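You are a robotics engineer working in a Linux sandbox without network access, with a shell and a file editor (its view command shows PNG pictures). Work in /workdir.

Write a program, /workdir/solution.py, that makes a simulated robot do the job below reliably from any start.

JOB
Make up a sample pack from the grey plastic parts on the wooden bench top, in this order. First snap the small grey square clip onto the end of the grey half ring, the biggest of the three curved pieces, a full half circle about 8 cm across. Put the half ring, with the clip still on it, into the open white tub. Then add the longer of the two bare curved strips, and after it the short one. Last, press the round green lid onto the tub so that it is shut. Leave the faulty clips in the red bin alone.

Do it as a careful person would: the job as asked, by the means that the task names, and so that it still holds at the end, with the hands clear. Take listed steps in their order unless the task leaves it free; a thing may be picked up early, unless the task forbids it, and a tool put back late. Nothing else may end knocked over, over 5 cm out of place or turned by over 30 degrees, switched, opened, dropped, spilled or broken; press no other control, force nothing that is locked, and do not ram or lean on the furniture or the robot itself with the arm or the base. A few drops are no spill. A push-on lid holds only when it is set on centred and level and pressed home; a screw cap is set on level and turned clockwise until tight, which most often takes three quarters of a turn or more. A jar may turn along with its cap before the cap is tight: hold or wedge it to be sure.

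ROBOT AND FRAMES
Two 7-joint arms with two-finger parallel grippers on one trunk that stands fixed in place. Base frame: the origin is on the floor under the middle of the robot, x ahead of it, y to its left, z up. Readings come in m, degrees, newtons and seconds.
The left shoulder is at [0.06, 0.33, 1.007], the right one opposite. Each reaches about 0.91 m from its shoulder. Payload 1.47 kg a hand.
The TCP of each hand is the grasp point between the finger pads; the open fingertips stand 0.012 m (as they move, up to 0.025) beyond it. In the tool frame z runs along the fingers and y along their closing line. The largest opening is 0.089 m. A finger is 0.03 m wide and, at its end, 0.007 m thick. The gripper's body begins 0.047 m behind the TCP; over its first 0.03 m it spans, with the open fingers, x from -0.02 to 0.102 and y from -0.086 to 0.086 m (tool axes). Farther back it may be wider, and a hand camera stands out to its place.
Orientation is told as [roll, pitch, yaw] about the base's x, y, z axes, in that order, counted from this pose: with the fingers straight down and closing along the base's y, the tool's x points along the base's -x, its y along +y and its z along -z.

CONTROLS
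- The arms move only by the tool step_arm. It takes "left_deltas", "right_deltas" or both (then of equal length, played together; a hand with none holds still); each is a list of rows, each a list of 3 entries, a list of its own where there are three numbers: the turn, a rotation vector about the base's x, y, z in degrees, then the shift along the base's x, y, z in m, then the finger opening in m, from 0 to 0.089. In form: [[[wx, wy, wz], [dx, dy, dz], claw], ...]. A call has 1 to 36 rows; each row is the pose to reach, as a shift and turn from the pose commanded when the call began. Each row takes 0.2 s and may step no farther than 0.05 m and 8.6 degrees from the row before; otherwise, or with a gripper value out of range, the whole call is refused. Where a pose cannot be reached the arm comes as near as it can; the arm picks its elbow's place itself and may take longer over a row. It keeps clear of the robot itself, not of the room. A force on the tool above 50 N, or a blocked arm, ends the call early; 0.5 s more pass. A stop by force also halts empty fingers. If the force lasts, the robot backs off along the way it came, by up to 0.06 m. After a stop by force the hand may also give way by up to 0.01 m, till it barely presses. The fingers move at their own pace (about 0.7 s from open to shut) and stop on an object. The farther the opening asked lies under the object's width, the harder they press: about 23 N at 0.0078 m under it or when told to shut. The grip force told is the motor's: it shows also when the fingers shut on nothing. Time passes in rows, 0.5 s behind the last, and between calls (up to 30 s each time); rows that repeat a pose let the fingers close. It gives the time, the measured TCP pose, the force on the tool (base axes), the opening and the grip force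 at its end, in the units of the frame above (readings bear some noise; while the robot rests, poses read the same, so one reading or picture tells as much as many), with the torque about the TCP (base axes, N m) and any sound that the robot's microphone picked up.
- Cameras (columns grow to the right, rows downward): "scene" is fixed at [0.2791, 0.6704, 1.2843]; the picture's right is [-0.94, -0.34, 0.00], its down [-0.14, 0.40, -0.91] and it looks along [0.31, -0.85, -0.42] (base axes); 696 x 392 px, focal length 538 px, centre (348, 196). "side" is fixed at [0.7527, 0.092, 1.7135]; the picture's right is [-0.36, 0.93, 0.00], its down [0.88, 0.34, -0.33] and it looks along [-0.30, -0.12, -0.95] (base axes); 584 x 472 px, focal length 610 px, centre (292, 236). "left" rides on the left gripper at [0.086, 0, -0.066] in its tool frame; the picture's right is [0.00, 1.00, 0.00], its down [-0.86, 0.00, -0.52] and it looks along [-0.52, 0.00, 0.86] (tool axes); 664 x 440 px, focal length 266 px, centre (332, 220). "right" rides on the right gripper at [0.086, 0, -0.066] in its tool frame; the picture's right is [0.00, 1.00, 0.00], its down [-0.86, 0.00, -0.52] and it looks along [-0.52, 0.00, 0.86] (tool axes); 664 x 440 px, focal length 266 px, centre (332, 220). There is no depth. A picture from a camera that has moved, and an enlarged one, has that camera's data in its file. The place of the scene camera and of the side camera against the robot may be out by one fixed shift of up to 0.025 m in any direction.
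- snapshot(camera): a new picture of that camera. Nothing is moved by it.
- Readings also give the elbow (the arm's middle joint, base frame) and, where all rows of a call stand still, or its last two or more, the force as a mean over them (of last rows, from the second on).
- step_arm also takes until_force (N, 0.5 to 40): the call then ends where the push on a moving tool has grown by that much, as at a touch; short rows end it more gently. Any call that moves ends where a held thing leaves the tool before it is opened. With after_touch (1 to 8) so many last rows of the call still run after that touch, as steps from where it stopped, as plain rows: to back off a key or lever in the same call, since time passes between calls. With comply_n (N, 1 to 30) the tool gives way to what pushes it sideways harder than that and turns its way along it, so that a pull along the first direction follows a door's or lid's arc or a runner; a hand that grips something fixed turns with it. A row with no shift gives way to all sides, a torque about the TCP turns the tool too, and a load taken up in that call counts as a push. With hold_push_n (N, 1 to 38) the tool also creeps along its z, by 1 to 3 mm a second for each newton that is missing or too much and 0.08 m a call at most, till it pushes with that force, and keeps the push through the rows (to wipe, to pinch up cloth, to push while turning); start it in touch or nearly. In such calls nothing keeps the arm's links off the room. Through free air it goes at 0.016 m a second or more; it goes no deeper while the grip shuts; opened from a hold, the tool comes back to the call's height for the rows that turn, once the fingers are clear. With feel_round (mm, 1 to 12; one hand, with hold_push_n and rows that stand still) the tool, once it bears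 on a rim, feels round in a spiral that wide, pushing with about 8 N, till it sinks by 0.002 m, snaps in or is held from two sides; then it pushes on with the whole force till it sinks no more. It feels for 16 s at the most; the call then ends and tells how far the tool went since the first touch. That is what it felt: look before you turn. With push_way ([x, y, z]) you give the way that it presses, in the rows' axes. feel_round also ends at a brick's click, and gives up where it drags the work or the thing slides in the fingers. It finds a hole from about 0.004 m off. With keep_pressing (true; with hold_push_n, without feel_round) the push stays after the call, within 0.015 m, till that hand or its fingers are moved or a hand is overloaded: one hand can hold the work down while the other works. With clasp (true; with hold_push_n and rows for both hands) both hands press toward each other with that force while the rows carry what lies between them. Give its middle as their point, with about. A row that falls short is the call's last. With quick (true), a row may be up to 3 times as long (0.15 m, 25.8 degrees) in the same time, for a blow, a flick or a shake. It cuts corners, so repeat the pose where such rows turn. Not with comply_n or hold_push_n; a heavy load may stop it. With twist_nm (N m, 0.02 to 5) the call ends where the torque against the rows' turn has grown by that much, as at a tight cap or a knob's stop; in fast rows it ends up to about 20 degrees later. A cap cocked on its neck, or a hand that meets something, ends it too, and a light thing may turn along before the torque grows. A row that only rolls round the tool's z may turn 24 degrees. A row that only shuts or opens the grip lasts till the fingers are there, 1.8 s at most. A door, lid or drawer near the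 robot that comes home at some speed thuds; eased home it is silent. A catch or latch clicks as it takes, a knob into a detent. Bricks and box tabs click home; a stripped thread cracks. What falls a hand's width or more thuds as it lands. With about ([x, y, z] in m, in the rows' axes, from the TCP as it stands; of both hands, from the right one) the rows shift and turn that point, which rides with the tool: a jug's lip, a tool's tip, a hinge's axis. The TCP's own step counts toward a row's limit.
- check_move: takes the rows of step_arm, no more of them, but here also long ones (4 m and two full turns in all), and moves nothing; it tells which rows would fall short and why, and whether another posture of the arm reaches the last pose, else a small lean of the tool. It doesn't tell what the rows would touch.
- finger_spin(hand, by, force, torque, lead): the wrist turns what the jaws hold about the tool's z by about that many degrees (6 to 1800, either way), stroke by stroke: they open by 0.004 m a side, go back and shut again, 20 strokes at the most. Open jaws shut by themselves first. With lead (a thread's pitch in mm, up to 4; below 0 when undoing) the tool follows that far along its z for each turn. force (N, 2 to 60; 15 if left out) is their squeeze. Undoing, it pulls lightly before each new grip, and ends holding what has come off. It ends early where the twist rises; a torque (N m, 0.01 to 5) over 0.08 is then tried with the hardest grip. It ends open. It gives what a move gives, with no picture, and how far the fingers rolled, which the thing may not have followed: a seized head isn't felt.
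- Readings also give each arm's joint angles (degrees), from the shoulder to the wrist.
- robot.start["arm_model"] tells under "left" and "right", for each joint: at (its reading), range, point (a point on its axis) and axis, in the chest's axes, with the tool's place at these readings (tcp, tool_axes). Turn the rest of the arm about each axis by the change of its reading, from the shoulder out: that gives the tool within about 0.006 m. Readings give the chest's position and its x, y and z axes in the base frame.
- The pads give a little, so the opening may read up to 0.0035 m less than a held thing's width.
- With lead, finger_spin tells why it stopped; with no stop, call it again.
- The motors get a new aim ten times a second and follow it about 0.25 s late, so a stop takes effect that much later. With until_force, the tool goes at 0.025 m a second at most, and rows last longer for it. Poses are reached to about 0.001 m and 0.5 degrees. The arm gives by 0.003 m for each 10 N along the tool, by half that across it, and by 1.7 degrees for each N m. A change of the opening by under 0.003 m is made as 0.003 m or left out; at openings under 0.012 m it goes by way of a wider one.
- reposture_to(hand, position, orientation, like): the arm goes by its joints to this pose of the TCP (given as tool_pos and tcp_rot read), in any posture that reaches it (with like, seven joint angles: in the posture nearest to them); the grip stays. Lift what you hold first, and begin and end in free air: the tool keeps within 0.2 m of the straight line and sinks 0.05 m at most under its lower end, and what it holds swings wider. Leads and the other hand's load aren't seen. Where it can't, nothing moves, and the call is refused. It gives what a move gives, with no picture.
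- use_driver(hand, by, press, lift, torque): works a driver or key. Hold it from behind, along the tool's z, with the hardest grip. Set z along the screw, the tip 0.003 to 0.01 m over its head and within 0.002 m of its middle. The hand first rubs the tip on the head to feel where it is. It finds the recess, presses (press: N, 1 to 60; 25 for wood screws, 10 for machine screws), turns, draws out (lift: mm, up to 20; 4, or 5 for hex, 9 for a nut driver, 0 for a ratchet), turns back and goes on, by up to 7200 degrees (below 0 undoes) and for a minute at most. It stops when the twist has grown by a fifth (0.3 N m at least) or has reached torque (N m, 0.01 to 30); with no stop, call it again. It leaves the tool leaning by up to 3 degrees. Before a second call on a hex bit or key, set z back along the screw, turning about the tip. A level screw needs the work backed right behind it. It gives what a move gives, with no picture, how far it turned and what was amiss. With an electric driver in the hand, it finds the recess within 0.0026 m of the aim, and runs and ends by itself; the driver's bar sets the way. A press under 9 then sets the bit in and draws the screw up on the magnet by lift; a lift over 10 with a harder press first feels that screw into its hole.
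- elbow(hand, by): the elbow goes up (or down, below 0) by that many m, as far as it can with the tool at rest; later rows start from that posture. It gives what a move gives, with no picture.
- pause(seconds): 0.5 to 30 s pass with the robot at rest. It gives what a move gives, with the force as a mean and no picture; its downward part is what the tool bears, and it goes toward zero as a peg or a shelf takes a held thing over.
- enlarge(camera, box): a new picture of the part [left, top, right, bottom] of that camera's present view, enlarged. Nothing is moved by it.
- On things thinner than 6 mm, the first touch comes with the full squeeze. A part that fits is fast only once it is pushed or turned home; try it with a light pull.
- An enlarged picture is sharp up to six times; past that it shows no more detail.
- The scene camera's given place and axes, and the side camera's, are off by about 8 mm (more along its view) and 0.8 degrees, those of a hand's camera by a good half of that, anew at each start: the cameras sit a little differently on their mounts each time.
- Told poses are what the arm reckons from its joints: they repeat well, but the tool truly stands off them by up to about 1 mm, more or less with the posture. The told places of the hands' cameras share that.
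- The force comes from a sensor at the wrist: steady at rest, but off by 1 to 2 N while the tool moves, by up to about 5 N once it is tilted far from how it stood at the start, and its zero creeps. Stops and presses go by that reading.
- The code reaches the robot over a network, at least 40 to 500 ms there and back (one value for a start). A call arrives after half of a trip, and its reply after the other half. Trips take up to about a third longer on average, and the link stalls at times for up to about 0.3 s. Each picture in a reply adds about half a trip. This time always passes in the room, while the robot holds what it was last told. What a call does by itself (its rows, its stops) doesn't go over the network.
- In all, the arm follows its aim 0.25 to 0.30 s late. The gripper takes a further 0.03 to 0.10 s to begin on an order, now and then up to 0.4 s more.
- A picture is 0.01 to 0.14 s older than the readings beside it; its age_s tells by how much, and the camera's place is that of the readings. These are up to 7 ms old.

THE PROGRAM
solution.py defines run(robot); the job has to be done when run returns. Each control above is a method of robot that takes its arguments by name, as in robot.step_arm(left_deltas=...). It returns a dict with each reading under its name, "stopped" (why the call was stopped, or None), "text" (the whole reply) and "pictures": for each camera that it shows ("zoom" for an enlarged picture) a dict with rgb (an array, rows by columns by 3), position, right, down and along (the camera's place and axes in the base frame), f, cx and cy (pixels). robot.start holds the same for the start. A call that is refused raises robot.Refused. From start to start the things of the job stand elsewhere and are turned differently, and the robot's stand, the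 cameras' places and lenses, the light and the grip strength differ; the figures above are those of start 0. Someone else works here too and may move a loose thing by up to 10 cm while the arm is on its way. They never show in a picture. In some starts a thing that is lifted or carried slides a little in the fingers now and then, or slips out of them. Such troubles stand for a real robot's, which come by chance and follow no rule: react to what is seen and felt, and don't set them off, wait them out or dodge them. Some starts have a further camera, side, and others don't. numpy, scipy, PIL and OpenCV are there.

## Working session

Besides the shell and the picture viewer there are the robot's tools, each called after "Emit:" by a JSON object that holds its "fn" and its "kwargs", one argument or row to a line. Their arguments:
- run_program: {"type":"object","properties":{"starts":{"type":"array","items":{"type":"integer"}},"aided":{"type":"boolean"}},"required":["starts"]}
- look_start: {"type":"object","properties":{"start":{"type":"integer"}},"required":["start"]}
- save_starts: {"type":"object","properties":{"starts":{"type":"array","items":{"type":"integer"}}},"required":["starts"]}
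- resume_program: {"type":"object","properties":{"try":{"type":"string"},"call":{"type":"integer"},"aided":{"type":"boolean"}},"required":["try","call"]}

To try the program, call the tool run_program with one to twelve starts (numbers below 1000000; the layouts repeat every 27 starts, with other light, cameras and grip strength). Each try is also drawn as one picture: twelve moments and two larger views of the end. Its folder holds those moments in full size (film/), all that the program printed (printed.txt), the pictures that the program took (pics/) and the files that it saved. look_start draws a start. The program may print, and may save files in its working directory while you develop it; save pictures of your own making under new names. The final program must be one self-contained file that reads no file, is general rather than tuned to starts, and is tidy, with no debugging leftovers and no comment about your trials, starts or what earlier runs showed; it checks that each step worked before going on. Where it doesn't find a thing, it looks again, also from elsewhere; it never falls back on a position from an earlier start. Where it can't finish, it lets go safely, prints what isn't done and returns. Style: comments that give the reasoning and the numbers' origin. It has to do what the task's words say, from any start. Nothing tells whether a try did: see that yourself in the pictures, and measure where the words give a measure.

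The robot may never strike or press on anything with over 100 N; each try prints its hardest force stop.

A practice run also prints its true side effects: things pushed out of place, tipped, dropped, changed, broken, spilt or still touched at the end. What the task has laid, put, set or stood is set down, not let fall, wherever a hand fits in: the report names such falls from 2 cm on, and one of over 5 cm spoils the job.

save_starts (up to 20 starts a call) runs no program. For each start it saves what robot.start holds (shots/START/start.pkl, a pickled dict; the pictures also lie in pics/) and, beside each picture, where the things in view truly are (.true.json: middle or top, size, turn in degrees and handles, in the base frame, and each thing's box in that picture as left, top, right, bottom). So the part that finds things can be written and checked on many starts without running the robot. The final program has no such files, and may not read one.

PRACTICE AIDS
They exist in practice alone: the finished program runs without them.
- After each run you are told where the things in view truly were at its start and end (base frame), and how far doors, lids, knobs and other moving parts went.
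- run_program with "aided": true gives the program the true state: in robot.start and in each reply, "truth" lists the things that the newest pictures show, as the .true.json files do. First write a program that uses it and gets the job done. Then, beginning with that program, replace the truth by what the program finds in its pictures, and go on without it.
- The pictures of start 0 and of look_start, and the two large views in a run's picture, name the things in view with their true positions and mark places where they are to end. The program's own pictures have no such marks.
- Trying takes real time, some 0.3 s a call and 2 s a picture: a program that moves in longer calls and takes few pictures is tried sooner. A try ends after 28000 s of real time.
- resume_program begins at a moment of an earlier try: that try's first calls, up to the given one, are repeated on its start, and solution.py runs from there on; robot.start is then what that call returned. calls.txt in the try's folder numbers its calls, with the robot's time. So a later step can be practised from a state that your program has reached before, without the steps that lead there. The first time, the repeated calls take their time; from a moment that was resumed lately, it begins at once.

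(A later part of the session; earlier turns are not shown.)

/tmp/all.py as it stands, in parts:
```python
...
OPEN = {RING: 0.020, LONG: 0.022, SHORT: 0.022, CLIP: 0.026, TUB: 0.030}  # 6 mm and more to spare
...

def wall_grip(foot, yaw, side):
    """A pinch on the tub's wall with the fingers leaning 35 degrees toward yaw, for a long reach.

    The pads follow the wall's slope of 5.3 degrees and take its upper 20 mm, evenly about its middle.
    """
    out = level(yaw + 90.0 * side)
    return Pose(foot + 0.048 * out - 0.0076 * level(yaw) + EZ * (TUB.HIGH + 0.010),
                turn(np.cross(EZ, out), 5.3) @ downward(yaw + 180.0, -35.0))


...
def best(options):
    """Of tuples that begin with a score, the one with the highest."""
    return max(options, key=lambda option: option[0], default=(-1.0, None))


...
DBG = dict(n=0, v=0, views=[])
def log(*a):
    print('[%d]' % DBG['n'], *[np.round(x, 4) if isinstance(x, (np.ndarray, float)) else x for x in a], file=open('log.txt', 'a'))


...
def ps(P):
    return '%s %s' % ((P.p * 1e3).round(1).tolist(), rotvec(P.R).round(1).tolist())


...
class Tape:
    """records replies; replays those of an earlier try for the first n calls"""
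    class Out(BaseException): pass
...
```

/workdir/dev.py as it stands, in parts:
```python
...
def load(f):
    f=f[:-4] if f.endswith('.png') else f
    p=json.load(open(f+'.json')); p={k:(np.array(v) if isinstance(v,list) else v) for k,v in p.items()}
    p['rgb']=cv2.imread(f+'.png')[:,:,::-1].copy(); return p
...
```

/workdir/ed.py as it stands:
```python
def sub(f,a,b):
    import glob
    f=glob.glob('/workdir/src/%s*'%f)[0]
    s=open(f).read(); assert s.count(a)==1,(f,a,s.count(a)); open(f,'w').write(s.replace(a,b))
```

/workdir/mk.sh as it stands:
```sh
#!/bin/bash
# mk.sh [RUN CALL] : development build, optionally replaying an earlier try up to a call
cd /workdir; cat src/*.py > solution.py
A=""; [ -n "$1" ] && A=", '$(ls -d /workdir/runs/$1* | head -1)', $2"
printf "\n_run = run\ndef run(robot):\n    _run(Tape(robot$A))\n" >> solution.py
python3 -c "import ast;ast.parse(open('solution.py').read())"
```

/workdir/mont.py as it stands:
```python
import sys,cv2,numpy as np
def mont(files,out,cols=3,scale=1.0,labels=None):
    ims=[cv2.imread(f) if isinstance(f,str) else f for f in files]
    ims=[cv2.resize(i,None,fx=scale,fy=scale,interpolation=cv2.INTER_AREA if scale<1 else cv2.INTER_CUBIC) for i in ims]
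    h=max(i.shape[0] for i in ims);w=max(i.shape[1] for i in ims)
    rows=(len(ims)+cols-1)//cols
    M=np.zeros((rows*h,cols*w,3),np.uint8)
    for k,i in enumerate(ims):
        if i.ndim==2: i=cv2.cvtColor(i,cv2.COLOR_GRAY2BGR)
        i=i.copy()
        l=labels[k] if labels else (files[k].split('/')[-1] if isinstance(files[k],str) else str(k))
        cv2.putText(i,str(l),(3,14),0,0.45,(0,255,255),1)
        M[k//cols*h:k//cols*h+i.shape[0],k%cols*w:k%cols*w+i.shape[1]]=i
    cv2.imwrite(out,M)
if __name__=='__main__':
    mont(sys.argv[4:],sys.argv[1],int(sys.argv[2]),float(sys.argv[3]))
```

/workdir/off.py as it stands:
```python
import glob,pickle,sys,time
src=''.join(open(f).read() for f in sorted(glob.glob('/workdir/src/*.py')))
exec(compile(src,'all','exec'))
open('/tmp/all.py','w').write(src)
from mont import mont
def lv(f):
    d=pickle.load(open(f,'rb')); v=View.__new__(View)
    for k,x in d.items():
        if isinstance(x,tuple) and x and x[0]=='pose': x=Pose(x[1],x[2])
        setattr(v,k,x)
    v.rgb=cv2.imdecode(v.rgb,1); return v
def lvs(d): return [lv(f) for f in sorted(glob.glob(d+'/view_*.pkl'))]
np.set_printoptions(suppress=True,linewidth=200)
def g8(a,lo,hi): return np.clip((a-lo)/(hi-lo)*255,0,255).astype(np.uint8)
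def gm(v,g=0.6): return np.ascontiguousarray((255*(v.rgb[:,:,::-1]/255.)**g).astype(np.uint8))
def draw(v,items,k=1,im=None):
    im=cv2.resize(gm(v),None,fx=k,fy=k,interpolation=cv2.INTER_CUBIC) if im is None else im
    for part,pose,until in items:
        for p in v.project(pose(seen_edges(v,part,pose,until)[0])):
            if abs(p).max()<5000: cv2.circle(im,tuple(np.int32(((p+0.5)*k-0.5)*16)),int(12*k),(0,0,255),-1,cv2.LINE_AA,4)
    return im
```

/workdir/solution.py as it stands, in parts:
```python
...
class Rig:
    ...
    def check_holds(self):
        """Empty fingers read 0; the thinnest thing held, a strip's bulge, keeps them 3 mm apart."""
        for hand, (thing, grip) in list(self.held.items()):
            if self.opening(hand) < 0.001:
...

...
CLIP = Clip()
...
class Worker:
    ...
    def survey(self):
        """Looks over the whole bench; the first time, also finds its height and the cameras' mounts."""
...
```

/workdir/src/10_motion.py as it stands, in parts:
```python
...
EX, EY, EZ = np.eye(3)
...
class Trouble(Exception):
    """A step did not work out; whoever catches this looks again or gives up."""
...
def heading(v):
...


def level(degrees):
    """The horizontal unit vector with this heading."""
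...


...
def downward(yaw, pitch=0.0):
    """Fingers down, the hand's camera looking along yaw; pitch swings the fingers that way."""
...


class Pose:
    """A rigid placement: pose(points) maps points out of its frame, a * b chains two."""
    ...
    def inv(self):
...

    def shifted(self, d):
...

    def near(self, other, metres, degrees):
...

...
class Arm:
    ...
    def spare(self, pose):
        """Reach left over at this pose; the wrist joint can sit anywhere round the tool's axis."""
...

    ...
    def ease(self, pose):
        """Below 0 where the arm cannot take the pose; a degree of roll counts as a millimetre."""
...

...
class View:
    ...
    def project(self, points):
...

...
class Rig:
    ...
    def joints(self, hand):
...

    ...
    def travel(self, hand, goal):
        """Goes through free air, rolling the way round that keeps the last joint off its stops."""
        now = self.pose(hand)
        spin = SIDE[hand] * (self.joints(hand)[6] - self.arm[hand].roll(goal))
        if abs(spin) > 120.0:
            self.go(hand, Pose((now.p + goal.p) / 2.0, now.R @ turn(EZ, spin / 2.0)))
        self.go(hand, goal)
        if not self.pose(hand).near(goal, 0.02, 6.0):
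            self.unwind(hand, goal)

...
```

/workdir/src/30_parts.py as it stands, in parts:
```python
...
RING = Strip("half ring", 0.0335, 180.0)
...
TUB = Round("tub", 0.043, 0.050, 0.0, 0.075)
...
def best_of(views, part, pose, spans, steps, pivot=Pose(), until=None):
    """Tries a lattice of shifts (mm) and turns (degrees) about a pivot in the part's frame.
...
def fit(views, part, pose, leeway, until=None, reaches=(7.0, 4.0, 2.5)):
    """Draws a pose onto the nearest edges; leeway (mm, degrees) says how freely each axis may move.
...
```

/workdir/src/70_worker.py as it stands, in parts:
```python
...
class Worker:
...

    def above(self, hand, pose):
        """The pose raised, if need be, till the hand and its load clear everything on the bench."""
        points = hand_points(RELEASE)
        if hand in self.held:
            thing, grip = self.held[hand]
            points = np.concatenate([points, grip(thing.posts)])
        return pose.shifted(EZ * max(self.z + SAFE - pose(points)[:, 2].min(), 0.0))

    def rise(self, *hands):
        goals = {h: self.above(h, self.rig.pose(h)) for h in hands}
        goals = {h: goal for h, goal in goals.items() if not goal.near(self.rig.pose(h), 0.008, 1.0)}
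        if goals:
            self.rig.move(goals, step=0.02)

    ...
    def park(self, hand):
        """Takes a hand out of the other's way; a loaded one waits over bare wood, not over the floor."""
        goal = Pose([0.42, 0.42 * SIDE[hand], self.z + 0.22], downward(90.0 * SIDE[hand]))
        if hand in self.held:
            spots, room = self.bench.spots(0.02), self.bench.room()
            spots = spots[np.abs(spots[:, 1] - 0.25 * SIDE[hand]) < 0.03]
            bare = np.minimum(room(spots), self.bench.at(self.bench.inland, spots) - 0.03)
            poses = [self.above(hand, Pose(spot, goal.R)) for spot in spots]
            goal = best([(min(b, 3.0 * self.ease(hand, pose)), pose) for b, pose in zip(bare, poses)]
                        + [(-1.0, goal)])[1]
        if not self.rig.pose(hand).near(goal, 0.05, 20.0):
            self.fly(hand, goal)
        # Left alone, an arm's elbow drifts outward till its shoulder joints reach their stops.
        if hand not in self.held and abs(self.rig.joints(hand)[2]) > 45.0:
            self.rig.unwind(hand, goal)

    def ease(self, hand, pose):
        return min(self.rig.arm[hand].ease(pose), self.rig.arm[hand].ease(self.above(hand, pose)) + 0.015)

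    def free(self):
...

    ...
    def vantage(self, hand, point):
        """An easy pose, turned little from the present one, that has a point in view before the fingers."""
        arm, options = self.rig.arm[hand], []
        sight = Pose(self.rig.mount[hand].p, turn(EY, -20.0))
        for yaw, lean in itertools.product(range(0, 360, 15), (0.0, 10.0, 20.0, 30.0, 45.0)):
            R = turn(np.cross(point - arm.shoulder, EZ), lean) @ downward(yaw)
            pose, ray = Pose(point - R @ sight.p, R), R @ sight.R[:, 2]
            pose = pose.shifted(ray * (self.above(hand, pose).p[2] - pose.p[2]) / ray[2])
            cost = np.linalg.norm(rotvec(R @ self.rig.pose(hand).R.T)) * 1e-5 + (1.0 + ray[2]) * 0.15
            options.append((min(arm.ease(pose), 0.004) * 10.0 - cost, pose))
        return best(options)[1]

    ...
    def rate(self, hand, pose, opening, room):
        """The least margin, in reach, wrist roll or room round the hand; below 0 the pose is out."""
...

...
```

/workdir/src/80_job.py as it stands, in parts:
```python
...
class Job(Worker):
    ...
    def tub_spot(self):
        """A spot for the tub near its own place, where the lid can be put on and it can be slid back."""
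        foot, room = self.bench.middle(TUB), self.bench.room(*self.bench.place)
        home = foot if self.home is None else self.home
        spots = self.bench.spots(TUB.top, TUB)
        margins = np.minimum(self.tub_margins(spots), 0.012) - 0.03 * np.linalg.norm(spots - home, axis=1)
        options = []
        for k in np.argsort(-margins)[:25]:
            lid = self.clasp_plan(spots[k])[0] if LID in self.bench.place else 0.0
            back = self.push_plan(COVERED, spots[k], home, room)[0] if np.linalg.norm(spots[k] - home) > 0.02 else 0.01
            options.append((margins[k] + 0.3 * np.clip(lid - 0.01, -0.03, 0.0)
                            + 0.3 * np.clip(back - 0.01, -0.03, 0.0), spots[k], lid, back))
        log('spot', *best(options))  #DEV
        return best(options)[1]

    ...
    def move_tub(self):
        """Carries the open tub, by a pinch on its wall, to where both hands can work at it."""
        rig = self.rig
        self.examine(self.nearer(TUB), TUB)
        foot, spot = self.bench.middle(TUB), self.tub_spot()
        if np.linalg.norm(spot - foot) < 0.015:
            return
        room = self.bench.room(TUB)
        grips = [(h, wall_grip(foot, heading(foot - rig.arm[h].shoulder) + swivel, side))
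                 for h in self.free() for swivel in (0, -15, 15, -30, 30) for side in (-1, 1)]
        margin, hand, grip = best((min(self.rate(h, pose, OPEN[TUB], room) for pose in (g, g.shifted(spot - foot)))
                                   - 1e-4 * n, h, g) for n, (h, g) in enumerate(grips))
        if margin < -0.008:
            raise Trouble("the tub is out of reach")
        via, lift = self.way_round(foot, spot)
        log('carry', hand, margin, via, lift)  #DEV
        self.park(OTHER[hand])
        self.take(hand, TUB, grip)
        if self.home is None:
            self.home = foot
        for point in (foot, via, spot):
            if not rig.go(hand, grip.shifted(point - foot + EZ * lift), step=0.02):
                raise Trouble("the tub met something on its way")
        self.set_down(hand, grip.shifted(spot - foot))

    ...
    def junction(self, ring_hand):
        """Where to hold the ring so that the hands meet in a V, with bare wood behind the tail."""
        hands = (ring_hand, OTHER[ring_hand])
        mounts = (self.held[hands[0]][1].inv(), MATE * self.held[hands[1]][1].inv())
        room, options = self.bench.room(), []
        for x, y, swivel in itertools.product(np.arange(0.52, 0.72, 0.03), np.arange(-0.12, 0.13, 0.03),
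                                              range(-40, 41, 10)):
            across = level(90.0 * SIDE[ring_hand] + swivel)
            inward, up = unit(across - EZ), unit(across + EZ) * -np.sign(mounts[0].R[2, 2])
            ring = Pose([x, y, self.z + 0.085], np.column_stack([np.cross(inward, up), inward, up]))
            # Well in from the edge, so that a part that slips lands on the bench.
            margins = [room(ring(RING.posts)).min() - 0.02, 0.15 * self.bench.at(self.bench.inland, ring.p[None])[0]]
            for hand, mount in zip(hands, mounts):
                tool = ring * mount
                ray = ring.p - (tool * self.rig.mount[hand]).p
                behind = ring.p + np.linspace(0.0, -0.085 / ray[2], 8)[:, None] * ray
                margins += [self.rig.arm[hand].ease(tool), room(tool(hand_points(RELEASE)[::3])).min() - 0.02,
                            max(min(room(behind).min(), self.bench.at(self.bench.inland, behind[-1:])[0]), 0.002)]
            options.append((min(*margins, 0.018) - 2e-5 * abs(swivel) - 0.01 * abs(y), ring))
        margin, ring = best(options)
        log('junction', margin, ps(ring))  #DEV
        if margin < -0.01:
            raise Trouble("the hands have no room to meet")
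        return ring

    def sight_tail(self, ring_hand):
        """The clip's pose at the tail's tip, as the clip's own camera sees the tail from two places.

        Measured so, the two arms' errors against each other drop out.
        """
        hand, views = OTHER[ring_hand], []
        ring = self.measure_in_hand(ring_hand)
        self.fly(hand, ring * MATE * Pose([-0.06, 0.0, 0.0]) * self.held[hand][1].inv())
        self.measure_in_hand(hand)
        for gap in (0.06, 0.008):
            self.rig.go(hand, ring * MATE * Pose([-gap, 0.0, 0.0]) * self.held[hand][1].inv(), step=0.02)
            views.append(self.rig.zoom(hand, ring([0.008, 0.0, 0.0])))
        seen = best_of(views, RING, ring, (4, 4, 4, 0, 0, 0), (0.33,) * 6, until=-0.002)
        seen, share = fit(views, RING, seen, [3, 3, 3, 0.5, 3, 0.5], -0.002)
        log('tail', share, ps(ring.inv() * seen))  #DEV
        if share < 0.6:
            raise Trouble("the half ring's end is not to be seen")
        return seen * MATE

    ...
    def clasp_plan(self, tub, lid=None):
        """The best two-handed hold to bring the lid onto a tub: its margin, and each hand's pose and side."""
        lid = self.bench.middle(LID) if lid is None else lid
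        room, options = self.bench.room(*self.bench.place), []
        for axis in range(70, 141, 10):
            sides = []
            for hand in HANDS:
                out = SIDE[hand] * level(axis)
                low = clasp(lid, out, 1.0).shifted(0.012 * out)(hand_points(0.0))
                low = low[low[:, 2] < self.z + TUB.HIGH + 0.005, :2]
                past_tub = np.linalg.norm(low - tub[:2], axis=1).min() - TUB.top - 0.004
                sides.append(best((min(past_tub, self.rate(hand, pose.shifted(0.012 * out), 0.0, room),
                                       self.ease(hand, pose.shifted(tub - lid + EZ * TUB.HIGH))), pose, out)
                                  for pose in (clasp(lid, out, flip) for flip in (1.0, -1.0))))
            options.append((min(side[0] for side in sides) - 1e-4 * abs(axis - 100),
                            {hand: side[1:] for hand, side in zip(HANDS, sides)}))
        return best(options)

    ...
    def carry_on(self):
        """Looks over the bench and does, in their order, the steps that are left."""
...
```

```bash
cd /workdir && cat > e4.py <<'E'
from ed import sub
sub('70','''    def above(self, hand, pose):
        """The pose raised''','''    def raised(self, hand, pose):
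        """The pose raised''')
sub('70','''    def rise(self, *hands):''','''    def above(self, hand, pose):
        """The raised pose, drawn in a little if out of reach: a straight arm may fold the wrong way."""
        pose, arm = self.raised(hand, pose), self.rig.arm[hand]
        return pose.shifted(np.clip(0.006 - arm.spare(pose), 0.0, 0.04) * level(heading(arm.shoulder - pose.p)))

    def rise(self, *hands):''')
sub('70','self.rig.arm[hand].ease(self.above(hand, pose)) + 0.015','self.rig.arm[hand].ease(self.raised(hand, pose)) + 0.015')
sub('70','poses = [self.above(hand, Pose(spot, goal.R))','poses = [self.raised(hand, Pose(spot, goal.R))')
sub('70','ray * (self.above(hand, pose).p[2]','ray * (self.raised(hand, pose).p[2]')
sub('10','if not self.pose(hand).near(goal, 0.02, 6.0):','# The elbow is straight where its joint reads about 23 degrees.\n        if not self.pose(hand).near(goal, 0.02, 6.0) or self.joints(hand)[3] < 25.0:')
sub('80','margins += [self.rig.arm[hand].ease(tool), room','margins += [self.ease(hand, tool), room')
sub('80','''                                       self.ease(hand, pose.shifted(tub - lid + EZ * TUB.HIGH))), pose, out)
''','''                                       *[self.rig.arm[hand].ease(pose.shifted(d + EZ * (TUB.HIGH + 0.015)))
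                                         for d in (0.0, tub - lid)]), pose, out)
''')
sub('60','''def wall_grip(foot, yaw, side):
    """A pinch on the tub's wall with the fingers leaning 35 degrees toward yaw, for a long reach.''','''def wall_grip(foot, yaw, side, lean):
    """A pinch on the tub's wall with the fingers leaning toward yaw, for a long reach.''')
sub('60','downward(yaw + 180.0, -35.0)','downward(yaw + 180.0, -lean)')
sub('80','''        grips = [(h, wall_grip(foot, heading(foot - rig.arm[h].shoulder) + swivel, side))
                 for h in self.free() for swivel in (0, -15, 15, -30, 30) for side in (-1, 1)]
        margin, hand, grip = best((min(self.rate(h, pose, OPEN[TUB], room) for pose in (g, g.shifted(spot - foot)))
                                   - 1e-4 * n, h, g) for n, (h, g) in enumerate(grips))
''','''        options = []
        for hand, lean, swivel, side in itertools.product(self.free(), (35, 45, 55), range(-30, 31, 15), (-1, 1)):
            grip = wall_grip(foot, heading(foot - rig.arm[hand].shoulder) + swivel, side, lean)
            margin = min(self.rate(hand, pose, OPEN[TUB], room) for pose in (grip, grip.shifted(spot - foot)))
            options.append((min(margin, 0.012) - 2e-5 * abs(swivel) - 1e-4 * (lean - 35), hand, grip))
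        margin, hand, grip = best(options)
''')
sub('80',"log('carry', hand, margin, via, lift)","log('carry', hand, margin, via, lift, np.degrees(np.arccos(-grip.R[2, 2])))")
sub('80',"        log('tail', share, ps(ring.inv() * seen))  #DEV\n","        log('tail', share, ps(ring.inv() * seen)); pickle.dump((ring.p, ring.R, seen.p, seen.R, [v.n for v in views]), open('tail_%d.pkl' % DBG['n'], 'wb'))  #DEV\n")
E
cat > t11.py <<'E'
# offline replay up to the tail sighting
import sys,os
from off import *
import off
os.makedirs('/tmp/rp',exist_ok=True)
ims=[];names=[]
for r in sys.argv[1:]:
    d=os.path.abspath(glob.glob('/workdir/runs/'+r+'*')[0]); os.chdir('/tmp/rp'); DBG['n']=0
    got=[]
    f0=off.fit
    def spy(views,part,pose,leeway,until=None,**k):
        res=f0(views,part,pose,leeway,until,**k)
        if until==-0.002:
            got.append((views,pose,res)); raise Tape.Out()
        return res
    off.fit=spy
    try: Job(Tape(None,d,400)).carry_on()
    except Tape.Out: pass
    off.fit=f0
    views,pose,(seen,share)=got[0]
    pickle.dump((d,[v.n for v in views],pose.p,pose.R,seen.p,seen.R),open('/workdir/v/tail_%s.pkl'%r,'wb'))
    print(r,share)
E
time python3 t11.py 025_start125 025_start124 025_start122 025_start121 025_start120 025_start116 && cat > t12.py <<'E'
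from off import *
ims=[];names=[]
for f in sorted(glob.glob('v/tail_*.pkl')):
    d,ns,p0,R0,p,R=pickle.load(open(f,'rb'))
    for n in ns:
        v=lv(d+'/view_%03d.pkl'%n); P=Pose(p,R)
        im=draw(v,[(RING,P,-0.002)],2)
        c=np.int32(v.project(P([0.007,0,0]))*2)
        im=cv2.copyMakeBorder(im,300,300,300,300,0)
        ims.append(im[c[1]+300-190:c[1]+300+190,c[0]+300-190:c[0]+300+190]);names.append(f[-7:-4])
mont(ims,'v/a.png',4,1,names)
E
python3 t12.py; python3 e4.py; ./mk.sh
```

```text
025_start125 0.6071428571428571
025_start124 0.625
025_start122 0.9642857142857143
025_start121 0.6428571428571429
025_start120 0.6428571428571429
025_start116 0.6428571428571429
real	0m58.395s
user	1m4.341s
sys	0m2.572s
```

View /workdir/v/a.png

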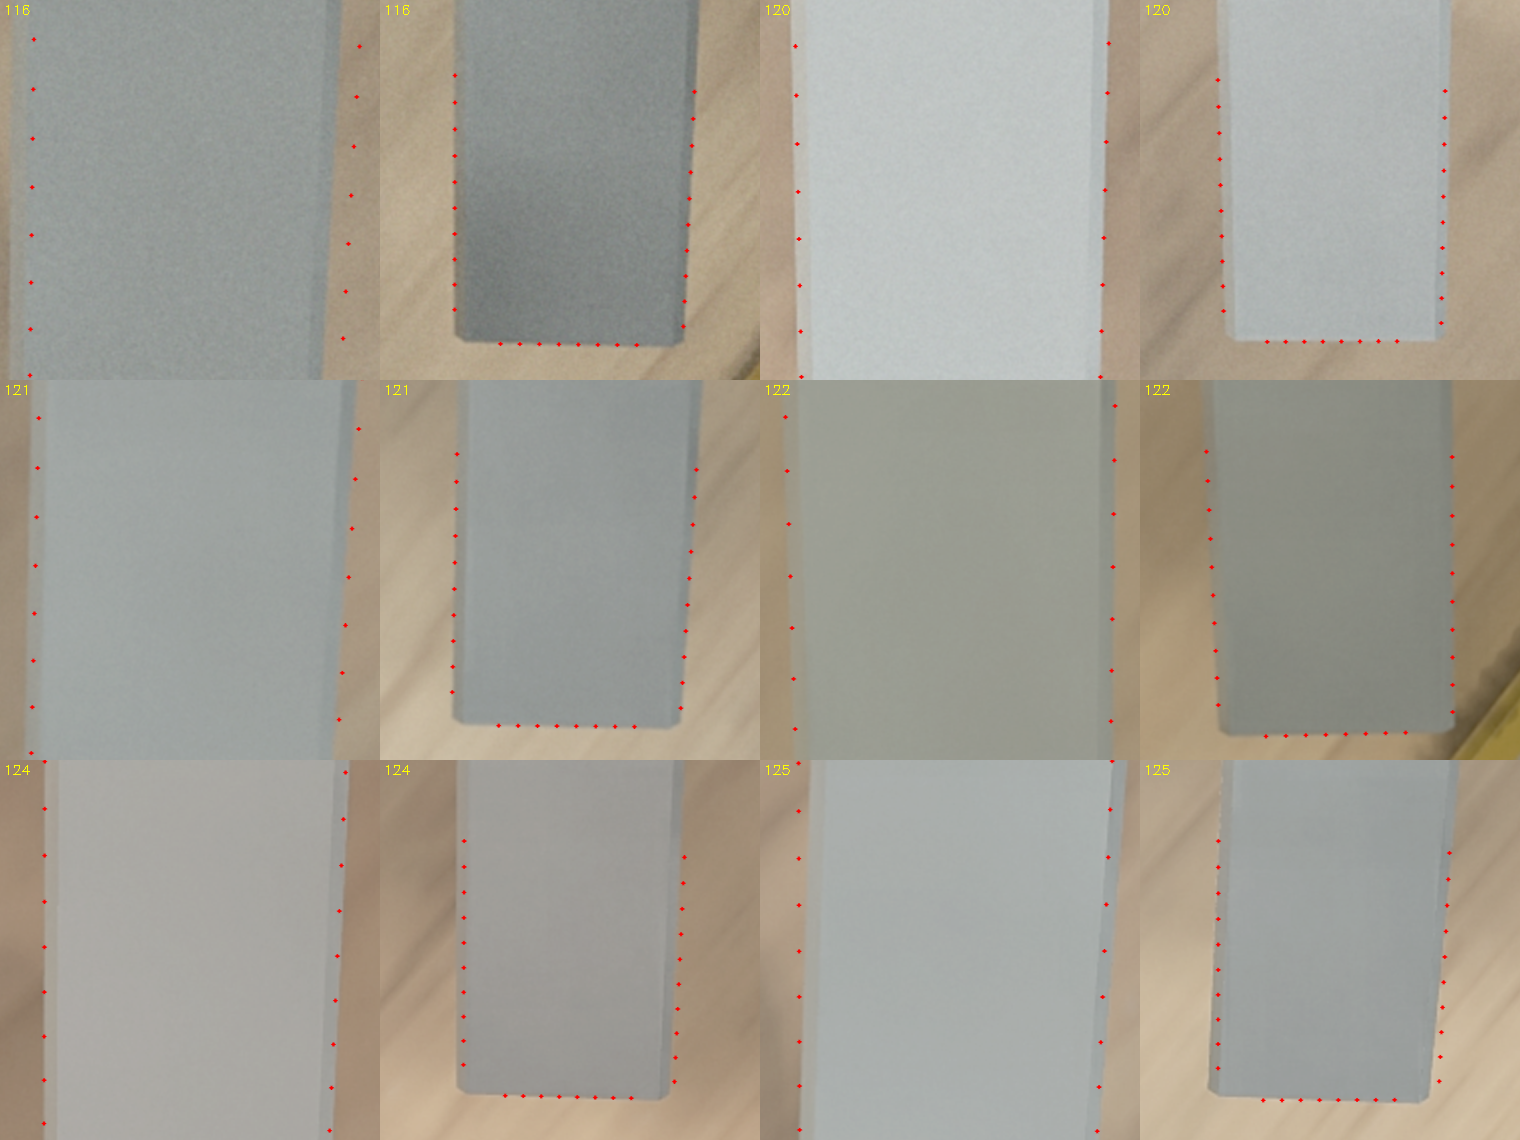

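```bash
cd /workdir && cat > t12.py <<'E'
from off import *
for f in sorted(glob.glob('v/tail_*.pkl')):
    d,ns,p0,R0,p,R=pickle.load(open(f,'rb'))
    V=[lv(d+'/view_%03d.pkl'%n) for n in ns]; P=Pose(p,R)
    Q=best_of(V[1:],RING,P,(0,0,1,0,0,0),(0.05,)*6,until=-0.002)
    Q,s=fit(V[1:],RING,Q,[0.3,0.3,3,0.5,3,0.1],-0.002)
    print(f,round(s,2),ps(P.inv()*Q),((P.inv()*Q)([0.0125,0,0])*1e3).round(2))
E
python3 t12.py; cat > e5.py <<'E'
from ed import sub
sub('80','''        seen, share = fit(views, RING, seen, [3, 3, 3, 0.5, 3, 0.5], -0.002)
''','''        seen = fit(views, RING, seen, [3, 3, 3, 0.5, 3, 0.5], -0.002)[0]
        # The arm's own errors set the two views up to 0.5 mm apart; sideways, the last one decides.
        seen = best_of(views[1:], RING, seen, (0, 0, 1, 0, 0, 0), (0.05,) * 6, until=-0.002)
        seen, share = fit(views[1:], RING, seen, [0.3, 0.3, 3, 0.5, 3, 0.1], -0.002)
''')
sub('80',"; pickle.dump((ring.p, ring.R, seen.p, seen.R, [v.n for v in views]), open('tail_%d.pkl' % DBG['n'], 'wb'))","")
sub('80','''        if share < 0.6:
            raise Trouble("the half ring's end''','''        if share < 0.5:
            raise Trouble("the half ring's end''')
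E
python3 e5.py; ./mk.sh; grep -h 'op0.0000' runs/025*/log.txt | head -0; grep -h -o 'in hand [a-z ]* [0-9.]* \[[^]]*\] \[[^]]*\]' runs/02[45]*/log.txt | awk '{print}' | sort | cut -c9-70 | paste - - | head -24
```

```text
v/tail_025_start116.pkl 1.0 [-0.1, -0.1, -0.0] [0.1, -0.0, -0.0] [12.39 -0.14 -0.  ]
v/tail_025_start120.pkl 0.93 [-0.2, -0.3, 0.1] [-0.1, 0.1, -0.0] [12.33 -0.26  0.11]
v/tail_025_start121.pkl 1.0 [-0.0, -0.0, 0.0] [0.1, -0.0, 0.0] [12.49 -0.03  0.01]
v/tail_025_start122.pkl 1.0 [-0.2, -0.3, -0.0] [-0.1, -0.2, -0.0] [12.3  -0.29  0.01]
v/tail_025_start124.pkl 1.0 [-0.2, -0.2, -0.2] [-0.1, 0.2, -0.0] [12.33 -0.25 -0.21]
v/tail_025_start125.pkl 1.0 [-0.0, -0.0, 0.2] [0.1, 2.2, -0.0] [12.45 -0.05 -0.32]
clip 0.9255 [-0.1, 0.0, -0.1] [-0.2, -0.0, 0.0]	clip 0.9362 [0.2, -0.3, -0.7] [0.2, 0.2, 0.0]
clip 0.9574 [-0.3, -0.4, -1.7] [0.0, 0.1, 0.0]	clip 0.9574 [0.4, 0.2, -0.3] [-0.1, 0.4, -0.0]
clip 0.9681 [-0.2, -0.4, -1.6] [0.1, 0.5, 0.1]	clip 0.9681 [-0.9, -0.1, -1.6] [0.1, 0.9, 0.0]
clip 0.9787 [-0.1, 0.1, -1.1] [-0.1, 0.6, 0.1]	clip 0.9787 [-0.4, 0.1, -1.3] [0.2, 0.6, -0.0]
clip 0.9787 [-0.7, 0.0, -1.2] [-0.2, 0.6, 0.0]	clip 0.9787 [0.4, 0.2, -0.8] [0.5, 0.0, -0.1]
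clip 0.9894 [-0.0, 0.0, -0.0] [0.1, 0.1, -0.1]	clip 0.9894 [-0.2, -0.1, -0.8] [0.2, 0.1, -0.1]
clip 0.9894 [-0.9, -0.0, -1.6] [0.1, 0.7, 0.0]	clip 0.9894 [-0.9, -0.5, -1.5] [0.2, 0.6, -0.0]
clip 0.9894 [0.2, -0.1, -0.7] [0.2, 0.6, -0.2]	clip 0.9894 [0.2, -0.5, -1.5] [0.0, 0.0, 0.1]
clip 0.9894 [0.4, -0.2, -1.1] [0.3, 0.5, -0.1]	clip 1.0 [-0.3, 0.1, -1.0] [0.2, 0.6, 0.1]
clip 1.0 [0.1, -0.4, -1.3] [-0.2, 0.6, -0.0]	half ring 0.9091 [-0.9, 0.2, -1.9] [-1.2, -1.4, -0.4]
half ring 0.9091 [-1.8, 0.2, -1.3] [-1.1, -1.3, -1.5]	half ring 0.9318 [-0.3, 0.2, -1.1] [-1.6, -1.8, 0.3]
half ring 0.9318 [-0.6, 0.2, -2.1] [-1.8, -1.1, -0.6]	half ring 0.9318 [-0.8, 0.2, -1.8] [-1.2, -1.5, -0.7]
half ring 0.9318 [-0.8, 0.2, -1.8] [-1.2, -1.8, -0.3]	half ring 0.9318 [-1.2, 0.2, -1.0] [-1.7, -1.2, -1.3]
half ring 0.9318 [-1.4, -0.1, -0.4] [-0.6, -1.1, -0.9]	half ring 0.9318 [-1.5, 0.2, -1.2] [-1.4, -1.7, -1.9]
half ring 0.9545 [-1.1, 0.1, -1.6] [-1.6, -1.7, -1.1]	half ring 0.9773 [-0.0, -0.2, -0.7] [-1.0, 0.4, 0.7]
half ring 0.9773 [-0.0, 0.2, -1.4] [-0.9, 0.4, 1.1]	half ring 0.9773 [-0.1, 0.1, -0.2] [0.4, -0.0, 0.0]
half ring 0.9773 [-0.3, -0.2, -0.8] [-0.9, 0.7, -0.4]	half ring 0.9773 [-0.5, -0.1, -1.0] [-0.1, 0.6, -0.6]
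half ring 0.9773 [-0.6, 0.1, -1.3] [-1.3, 0.0, 0.2]	half ring 0.9773 [-0.8, -0.1, -1.4] [-0.5, 0.5, -0.6]
half ring 0.9773 [0.0, -0.2, -1.8] [-0.7, 0.7, 0.8]	half ring 0.9773 [2.4, -0.1, -0.5] [-0.5, 0.7, 5.5]
```

```bash
cd /workdir && cat > e6.py <<'E'
from ed import sub
sub('10','''        reply = getattr(self.robot, control)(**arguments)
''','''        debug_drop(self, control, arguments)  #DEV
        reply = getattr(self.robot, control)(**arguments)
''')
sub('90','''def debug_view(view):''','''DROPS = {}  # name: chance per call


def debug_drop(rig, control, arguments):
    if control != 'step_arm' or len(arguments) > 1 or not DROPS:
        return
    job = DBG['job']
    rng = DBG.setdefault('rng', np.random.default_rng(int(abs(rig.robot.start['pictures']['left']['position'][0]) * 1e7)))
    for hand, (thing, grip) in list(rig.held.items()):
        name = thing.name + ('+' if thing is RING and CLIP not in job.loose else '')
        if hand + '_deltas' in arguments and (rig.pose(hand).p[2] > 0.9) and name in DROPS and rng.random() < DROPS[name] and not (name == 'half ring+' and len(rig.held) > 1) and rig.now['t'] - DBG.get('snap_t', -99) > 0:
            del DROPS[name]
            for o in (0.03, 0.0):
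                r = rig.robot.step_arm(**{hand + '_deltas': [[[0, 0, 0], [0, 0, 0], o]] * 2}); DBG['n'] += 1
            rig.now.update(r)
            log('DROP', name, ps(rig.pose(hand)))
            rig.check_holds()


def debug_truth(reply):
    for t in (reply.get('truth') or []):
        DBG.setdefault('truth', {})[t['name']] = t


def debug_stock():
    for k in ('half ring', 'grey clip', 'long curved strip', 'short curved strip', 'packing tub', 'tub lid'):
        t = DBG.get('truth', {}).get(k)
        if t: log('truth', k, t['centre'], t['yaw'], t['tilt'], t['foot_top_z'])


def debug_view(view):''')
sub('90',"    DBG['n'] += 1\n    if control in","    DBG['n'] += 1\n    debug_truth(reply)\n    if control in")
sub('80','''        self.survey()
        missing =''','''        self.survey()
        debug_stock()  #DEV
        missing =''')
sub('85','''    job = Job(robot)
''','''    job = Job(robot)
    DBG['job'] = job  #DEV
''')
E
python3 e6.py; ./mk.sh; echo "DROPS.update({'clip':0.3,'half ring':0.4,'half ring+':0.4,'long strip':0.5,'short strip':0.5})" >> solution.py; tail -5 solution.py
```

```text
_run = run
def run(robot):
    _run(Tape(robot))
DROPS.update({'clip':0.3,'half ring':0.4,'half ring+':0.4,'long strip':0.5,'short strip':0.5})
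```

Emit:
{"fn": "run_program", "kwargs": {
  "starts": [126,127,128,129,130,131],
  "aided": true
}}

```text
start 126: the program ran to its end; ended at 562 s after 304 calls; force stops 0; side effects: none; picture: runs/026_start126/film.png
truly, at the start (base frame, m): half ring middle [0.662, 0.195, 0.824], turned -103.0 degrees; packing tub middle [0.684, -0.249, 0.858], turned -51.0 degrees; long curved strip middle [0.647, 0.265, 0.824], turned -168.0 degrees; short curved strip middle [0.556, 0.071, 0.824], turned -154.0 degrees; tub lid middle [0.54, -0.17, 0.824], turned 180.0 degrees; gauge block middle [0.548, -0.32, 0.83], turned -90.0 degrees; grey clip middle [0.63, 0.003, 0.822], turned 180.0 degrees; rubber stamp middle [0.518, 0.39, 0.859], turned -85.0 degrees
truly, at the end (base frame, m): half ring middle [0.662, 0.195, 0.824], turned -103.0 degrees; packing tub middle [0.684, -0.249, 0.858], turned -51.0 degrees; long curved strip middle [0.647, 0.265, 0.824], turned -168.0 degrees; short curved strip middle [0.556, 0.071, 0.824], turned -154.0 degrees; rubber stamp middle [0.518, 0.39, 0.859], turned -85.0 degrees; ink pad middle [0.548, 0.51, 0.828], turned -90.0 degrees; gauge block middle [0.548, -0.32, 0.83], turned -90.0 degrees; red peak marker middle [0.601, -0.452, 0.839], slid to 0.0 (shut 0.0, open 0.025); pull tester fork middle [0.598, -0.47, 0.839], slid to -0.0 (shut 0.0, open 0.025); tub lid middle [0.54, -0.17, 0.824], turned 180.0 degrees
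truly, parts that move: red peak marker slides from 0 (shut) to 25 (open) mm: 0 at the start, 0 to 0 on the way, 0 at the end; pull tester fork slides from 0 (shut) to 25 (open) mm: -0 at the start, -0 to -0 on the way, -0 at the end; bottom left parts cabinet drawer slides from 0 (shut) to 125 (open) mm: 0 at the start, 0 to 0 on the way, 0 at the end; bottom second parts cabinet drawer slides from 0 (shut) to 125 (open) mm: 0 at the start, 0 to 0 on the way, 0 at the end; bottom third parts cabinet drawer slides from 0 (shut) to 125 (open) mm: 0 at the start, 0 to 0 on the way, 0 at the end; bottom right parts cabinet drawer slides from 0 (shut) to 125 (open) mm: 0 at the start, 0 to 0 on the way, 0 at the end; third third parts cabinet drawer slides from 0 (shut) to 125 (open) mm: 0 at the start, 0 to 0 on the way, 0 at the end; third right parts cabinet drawer slides from 0 (shut) to 125 (open) mm: 0 at the start, 0 to 0 on the way, 0 at the end
Trouble: the clip is not in the fingers
Trouble: what lies there does not look like the clip
Trouble: what lies there does not look like the clip
Trouble: what lies there does not look like the clip
Trouble: what lies there does not look like the clip
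Trouble: what lies there does not look like the clip
Trouble: what lies there does not look like the clip
Not done: the clip is not on the half ring; the half ring is not in the tub; the long strip is not in the tub; the short strip is not in the tub; the lid is not pressed on

start 127: the program ran to its end; ended at 545 s after 334 calls; force stops 0; side effects: none; picture: runs/026_start127/film.png
truly, at the start (base frame, m): half ring middle [0.662, 0.195, 0.824], turned -103.0 degrees; packing tub middle [0.784, -0.214, 0.858], turned -76.0 degrees; long curved strip middle [0.647, 0.265, 0.824], turned -168.0 degrees; short curved strip middle [0.556, 0.071, 0.824], turned -154.0 degrees; tub lid middle [0.54, -0.17, 0.824], turned 180.0 degrees; rubber stamp middle [0.518, 0.39, 0.859], turned -85.0 degrees; gauge block middle [0.548, -0.32, 0.83], turned -90.0 degrees; grey clip middle [0.63, 0.003, 0.822], turned 180.0 degrees
truly, at the end (base frame, m): half ring middle [0.792, -0.215, 0.829], turned 17.0 degrees; packing tub middle [0.782, -0.213, 0.858], turned -78.0 degrees; long curved strip middle [0.788, -0.199, 0.839], turned -109.0 degrees; short curved strip middle [0.777, -0.218, 0.828], turned 118.0 degrees; rubber stamp middle [0.518, 0.39, 0.859], turned -85.0 degrees; ink pad middle [0.548, 0.51, 0.828], turned -90.0 degrees; gauge block middle [0.548, -0.32, 0.83], turned -90.0 degrees; red peak marker middle [0.601, -0.452, 0.839], slid to 0.0 (shut 0.0, open 0.025); pull tester fork middle [0.598, -0.47, 0.839], slid to -0.0 (shut 0.0, open 0.025); grey clip middle [0.76, -0.236, 0.832], turned 8.0 degrees; tub lid middle [0.782, -0.213, 0.894], turned 177.0 degrees
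truly, parts that move: red peak marker slides from 0 (shut) to 25 (open) mm: 0 at the start, 0 to 0 on the way, 0 at the end; pull tester fork slides from 0 (shut) to 25 (open) mm: -0 at the start, -0 to -0 on the way, -0 at the end; bottom left parts cabinet drawer slides from 0 (shut) to 125 (open) mm: 0 at the start, 0 to 0 on the way, 0 at the end; bottom second parts cabinet drawer slides from 0 (shut) to 125 (open) mm: 0 at the start, 0 to 0 on the way, 0 at the end; bottom third parts cabinet drawer slides from 0 (shut) to 125 (open) mm: 0 at the start, 0 to 0 on the way, 0 at the end; bottom right parts cabinet drawer slides from 0 (shut) to 125 (open) mm: 0 at the start, 0 to 0 on the way, 0 at the end; desk fan speed dial turns from 0 (shut) to 120 (open) degrees: 0 at the start, 0 to 0 on the way, 0 at the end; desk lamp switch slides from 0 (shut) to 2 (open) mm: -0 at the start, -0 to -0 on the way, -0 at the end
Trouble: the clip is not in the fingers
Trouble: the half ring is not in the fingers
Trouble: the long strip is not in the fingers
The sample pack is made up and shut.

start 128: the program ran to its end; ended at 746 s after 431 calls; force stops 0; side effects: none; picture: runs/026_start128/film.png
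truly, at the start (base frame, m): half ring middle [0.662, 0.195, 0.824], turned -103.0 degrees; packing tub middle [0.874, -0.187, 0.858], turned -19.0 degrees; long curved strip middle [0.647, 0.265, 0.824], turned -168.0 degrees; short curved strip middle [0.556, 0.071, 0.824], turned -154.0 degrees; rubber stamp middle [0.518, 0.39, 0.859], turned -85.0 degrees; grey clip middle [0.63, 0.003, 0.822], turned 180.0 degrees; tub lid middle [0.54, -0.17, 0.824], turned 180.0 degrees
truly, at the end (base frame, m): half ring middle [0.627, 0.21, 0.824], turned -22.0 degrees; packing tub middle [0.874, -0.187, 0.858], turned -19.0 degrees; long curved strip middle [0.647, 0.265, 0.824], turned -168.0 degrees; short curved strip middle [0.556, 0.071, 0.824], turned -154.0 degrees; rubber stamp middle [0.518, 0.39, 0.859], turned -85.0 degrees; ink pad middle [0.548, 0.51, 0.828], turned -90.0 degrees; gauge block middle [0.548, -0.32, 0.83], turned -90.0 degrees; red peak marker middle [0.601, -0.452, 0.839], slid to 0.0 (shut 0.0, open 0.025); pull tester fork middle [0.598, -0.47, 0.839], slid to -0.0 (shut 0.0, open 0.025); tub lid middle [0.54, -0.17, 0.824], turned 180.0 degrees; grey clip middle [0.649, -0.165, 0.822], turned -113.0 degrees
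truly, parts that move: red peak marker slides from 0 (shut) to 25 (open) mm: 0 at the start, 0 to 0 on the way, 0 at the end; pull tester fork slides from 0 (shut) to 25 (open) mm: -0 at the start, -0 to -0 on the way, -0 at the end; bottom left parts cabinet drawer slides from 0 (shut) to 125 (open) mm: 0 at the start, 0 to 0 on the way, 0 at the end; bottom second parts cabinet drawer slides from 0 (shut) to 125 (open) mm: 0 at the start, 0 to 0 on the way, 0 at the end; bottom third parts cabinet drawer slides from 0 (shut) to 125 (open) mm: 0 at the start, 0 to 0 on the way, 0 at the end; bottom right parts cabinet drawer slides from 0 (shut) to 125 (open) mm: 0 at the start, 0 to 0 on the way, 0 at the end; desk fan speed dial turns from 0 (shut) to 120 (open) degrees: 0 at the start, 0 to 0 on the way, 0 at the end; third right parts cabinet drawer slides from 0 (shut) to 125 (open) mm: 0 at the start, 0 to 0 on the way, 0 at the end
Trouble: the half ring is not in the fingers
Trouble: the clip is not in the fingers
Trouble: what lies there does not look like the clip
Trouble: what lies there does not look like the clip
Trouble: what lies there does not look like the clip
Trouble: no grip on the clip was found
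Trouble: what lies there does not look like the clip
Trouble: what lies there does not look like the clip
Not done: the clip is not on the half ring; the half ring is not in the tub; the long strip is not in the tub; the short strip is not in the tub; the lid is not pressed on

start 129: the program ran to its end; ended at 816 s after 451 calls; force stops 0; side effects: none; picture: runs/026_start129/film.png
truly, at the start (base frame, m): half ring middle [0.662, 0.145, 0.824], turned -103.0 degrees; packing tub middle [0.673, -0.33, 0.858], turned -67.0 degrees; long curved strip middle [0.647, 0.215, 0.824], turned -168.0 degrees; short curved strip middle [0.556, 0.021, 0.824], turned -154.0 degrees; ink pad middle [0.548, 0.46, 0.828], turned -90.0 degrees; rubber stamp middle [0.518, 0.34, 0.859], turned -85.0 degrees; tub lid middle [0.54, -0.22, 0.824], turned 180.0 degrees; gauge block middle [0.548, -0.37, 0.83], turned -90.0 degrees
truly, at the end (base frame, m): half ring middle [0.581, 0.103, 0.824], turned -2.0 degrees; packing tub middle [0.623, -0.073, 0.858], turned -66.0 degrees; long curved strip middle [0.647, 0.215, 0.824], turned -168.0 degrees; short curved strip middle [0.556, 0.021, 0.824], turned -154.0 degrees; rubber stamp middle [0.518, 0.34, 0.859], turned -85.0 degrees; ink pad middle [0.548, 0.46, 0.828], turned -90.0 degrees; gauge block middle [0.548, -0.37, 0.83], turned -90.0 degrees; red peak marker middle [0.601, -0.502, 0.839], slid to 0.0 (shut 0.0, open 0.025); pull tester fork middle [0.597, -0.52, 0.839], slid to -0.0 (shut 0.0, open 0.025); tub lid middle [0.54, -0.22, 0.824], turned 180.0 degrees; grey clip middle [0.712, -0.213, 0.822], turned -57.0 degrees
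truly, parts that move: desk lamp switch slides from 0 (shut) to 2 (open) mm: -0 at the start, -0 to -0 on the way, -0 at the end; bottom left parts cabinet drawer slides from 0 (shut) to 125 (open) mm: 0 at the start, 0 to 0 on the way, 0 at the end; red peak marker slides from 0 (shut) to 25 (open) mm: 0 at the start, 0 to 0 on the way, 0 at the end; pull tester fork slides from 0 (shut) to 25 (open) mm: -0 at the start, -0 to -0 on the way, -0 at the end; bottom third parts cabinet drawer slides from 0 (shut) to 125 (open) mm: 0 at the start, 0 to 0 on the way, 0 at the end; bottom second parts cabinet drawer slides from 0 (shut) to 125 (open) mm: 0 at the start, 0 to 0 on the way, 0 at the end; third second parts cabinet drawer slides from 0 (shut) to 125 (open) mm: 0 at the start, 0 to 0 on the way, 0 at the end
Trouble: the half ring is not in the fingers
Trouble: the clip is not in the fingers
Trouble: what lies there does not look like the clip
Trouble: what lies there does not look like the clip
Trouble: what lies there does not look like the clip
Trouble: what lies there does not look like the clip
Trouble: no grip on the clip was found
Not done: the clip is not on the half ring; the half ring is not in the tub; the long strip is not in the tub; the short strip is not in the tub; the lid is not pressed on; the tub is not back in its place

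start 130: the program ran to its end; ended at 555 s after 335 calls; force stops 0; side effects: none; picture: runs/026_start130/film.png
truly, at the start (base frame, m): half ring middle [0.662, 0.195, 0.824], turned -103.0 degrees; packing tub middle [0.69, -0.15, 0.858], turned 61.0 degrees; long curved strip middle [0.647, 0.265, 0.824], turned -168.0 degrees; short curved strip middle [0.556, 0.071, 0.824], turned -154.0 degrees; tub lid middle [0.54, -0.17, 0.824], turned 180.0 degrees; gauge block middle [0.548, -0.32, 0.83], turned -90.0 degrees
truly, at the end (base frame, m): half ring middle [0.561, 0.151, 0.824], turned -42.0 degrees; packing tub middle [0.625, -0.054, 0.858], turned 60.0 degrees; long curved strip middle [0.647, 0.265, 0.824], turned -168.0 degrees; short curved strip middle [0.556, 0.071, 0.824], turned -154.0 degrees; rubber stamp middle [0.518, 0.39, 0.859], turned -85.0 degrees; ink pad middle [0.548, 0.51, 0.828], turned -90.0 degrees; gauge block middle [0.548, -0.32, 0.83], turned -90.0 degrees; red peak marker middle [0.601, -0.452, 0.839], slid to 0.0 (shut 0.0, open 0.025); pull tester fork middle [0.598, -0.47, 0.839], slid to -0.0 (shut 0.0, open 0.025); tub lid middle [0.54, -0.17, 0.824], turned 180.0 degrees
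truly, parts that move: red peak marker slides from 0 (shut) to 25 (open) mm: 0 at the start, 0 to 0 on the way, 0 at the end; pull tester fork slides from 0 (shut) to 25 (open) mm: -0 at the start, -0 to -0 on the way, -0 at the end; bottom third parts cabinet drawer slides from 0 (shut) to 125 (open) mm: 0 at the start, 0 to 0 on the way, 0 at the end; bottom right parts cabinet drawer slides from 0 (shut) to 125 (open) mm: 0 at the start, 0 to 0 on the way, 0 at the end; desk fan speed dial turns from 0 (shut) to 120 (open) degrees: 0 at the start, 0 to 0 on the way, 0 at the end; desk lamp switch slides from 0 (shut) to 2 (open) mm: -0 at the start, -0 to -0 on the way, -0 at the end; desk fan vanes turns from 0 (shut) to 180 (open) degrees: 0 at the start, 0 to 0 on the way, 0 at the end; third right parts cabinet drawer slides from 0 (shut) to 125 (open) mm: 0 at the start, 0 to 0 on the way, 0 at the end
Trouble: the half ring is not in the fingers
Trouble: the clip is not in the fingers
Trouble: the clip is no longer where it was
Trouble: the clip is no longer where it was
Trouble: something is in the hand's way
Trouble: something is in the hand's way
Trouble: something is in the hand's way
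Not done: the clip is not on the half ring; the half ring is not in the tub; the long strip is not in the tub; the short strip is not in the tub; the lid is not pressed on; the tub is not back in its place

start 131: the program ran to its end; ended at 744 s after 464 calls; force stops 0; side effects: none; picture: runs/026_start131/film.png
truly, at the start (base frame, m): half ring middle [0.662, 0.195, 0.824], turned -103.0 degrees; packing tub middle [0.727, -0.209, 0.858], turned -148.0 degrees; long curved strip middle [0.647, 0.265, 0.824], turned -168.0 degrees; short curved strip middle [0.556, 0.071, 0.824], turned -154.0 degrees; ink pad middle [0.548, 0.51, 0.828], turned -90.0 degrees; rubber stamp middle [0.518, 0.39, 0.859], turned -85.0 degrees; tub lid middle [0.54, -0.17, 0.824], turned 180.0 degrees
truly, at the end (base frame, m): half ring middle [0.638, -0.073, 0.829], turned 40.0 degrees; packing tub middle [0.624, -0.07, 0.858], turned -148.0 degrees; long curved strip middle [0.624, -0.077, 0.828], turned 129.0 degrees; short curved strip middle [0.55, 0.0, 0.826], turned 93.0 degrees; rubber stamp middle [0.518, 0.39, 0.859], turned -85.0 degrees; ink pad middle [0.548, 0.51, 0.828], turned -90.0 degrees; gauge block middle [0.548, -0.32, 0.83], turned -90.0 degrees; red peak marker middle [0.601, -0.452, 0.839], slid to 0.0 (shut 0.0, open 0.025); pull tester fork middle [0.598, -0.47, 0.839], slid to -0.0 (shut 0.0, open 0.025); tub lid middle [0.54, -0.17, 0.824], turned 180.0 degrees; grey clip middle [0.618, -0.105, 0.832], turned 53.0 degrees; right packing bench drawer middle [0.669, -0.348, 0.682], slid to 0.0 (shut 0.0, open 0.365)
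truly, parts that move: red peak marker slides from 0 (shut) to 25 (open) mm: 0 at the start, 0 to 0 on the way, 0 at the end; pull tester fork slides from 0 (shut) to 25 (open) mm: -0 at the start, -0 to -0 on the way, -0 at the end; left packing bench drawer slides from 0 (shut) to 365 (open) mm: 0 at the start, 0 to 0 on the way, 0 at the end; bottom left parts cabinet drawer slides from 0 (shut) to 125 (open) mm: 0 at the start, 0 to 0 on the way, 0 at the end; bottom second parts cabinet drawer slides from 0 (shut) to 125 (open) mm: 0 at the start, 0 to 0 on the way, 0 at the end; right packing bench drawer slides from 0 (shut) to 365 (open) mm: 0 at the start, 0 to 0 on the way, 0 at the end; bottom third parts cabinet drawer slides from 0 (shut) to 125 (open) mm: 0 at the start, 0 to 0 on the way, 0 at the end; bottom right parts cabinet drawer slides from 0 (shut) to 125 (open) mm: 0 at the start, 0 to 0 on the way, 0 at the end
Trouble: the clip is not in the fingers
Trouble: the half ring is not in the fingers
Trouble: the half ring is not in the fingers
Trouble: the short strip is not in the fingers
Trouble: the short strip is not to be seen
Trouble: the short strip is not to be seen
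Trouble: the short strip is not to be seen
Not done: the short strip is not in the tub; the lid is not pressed on; the tub is not back in its place
```

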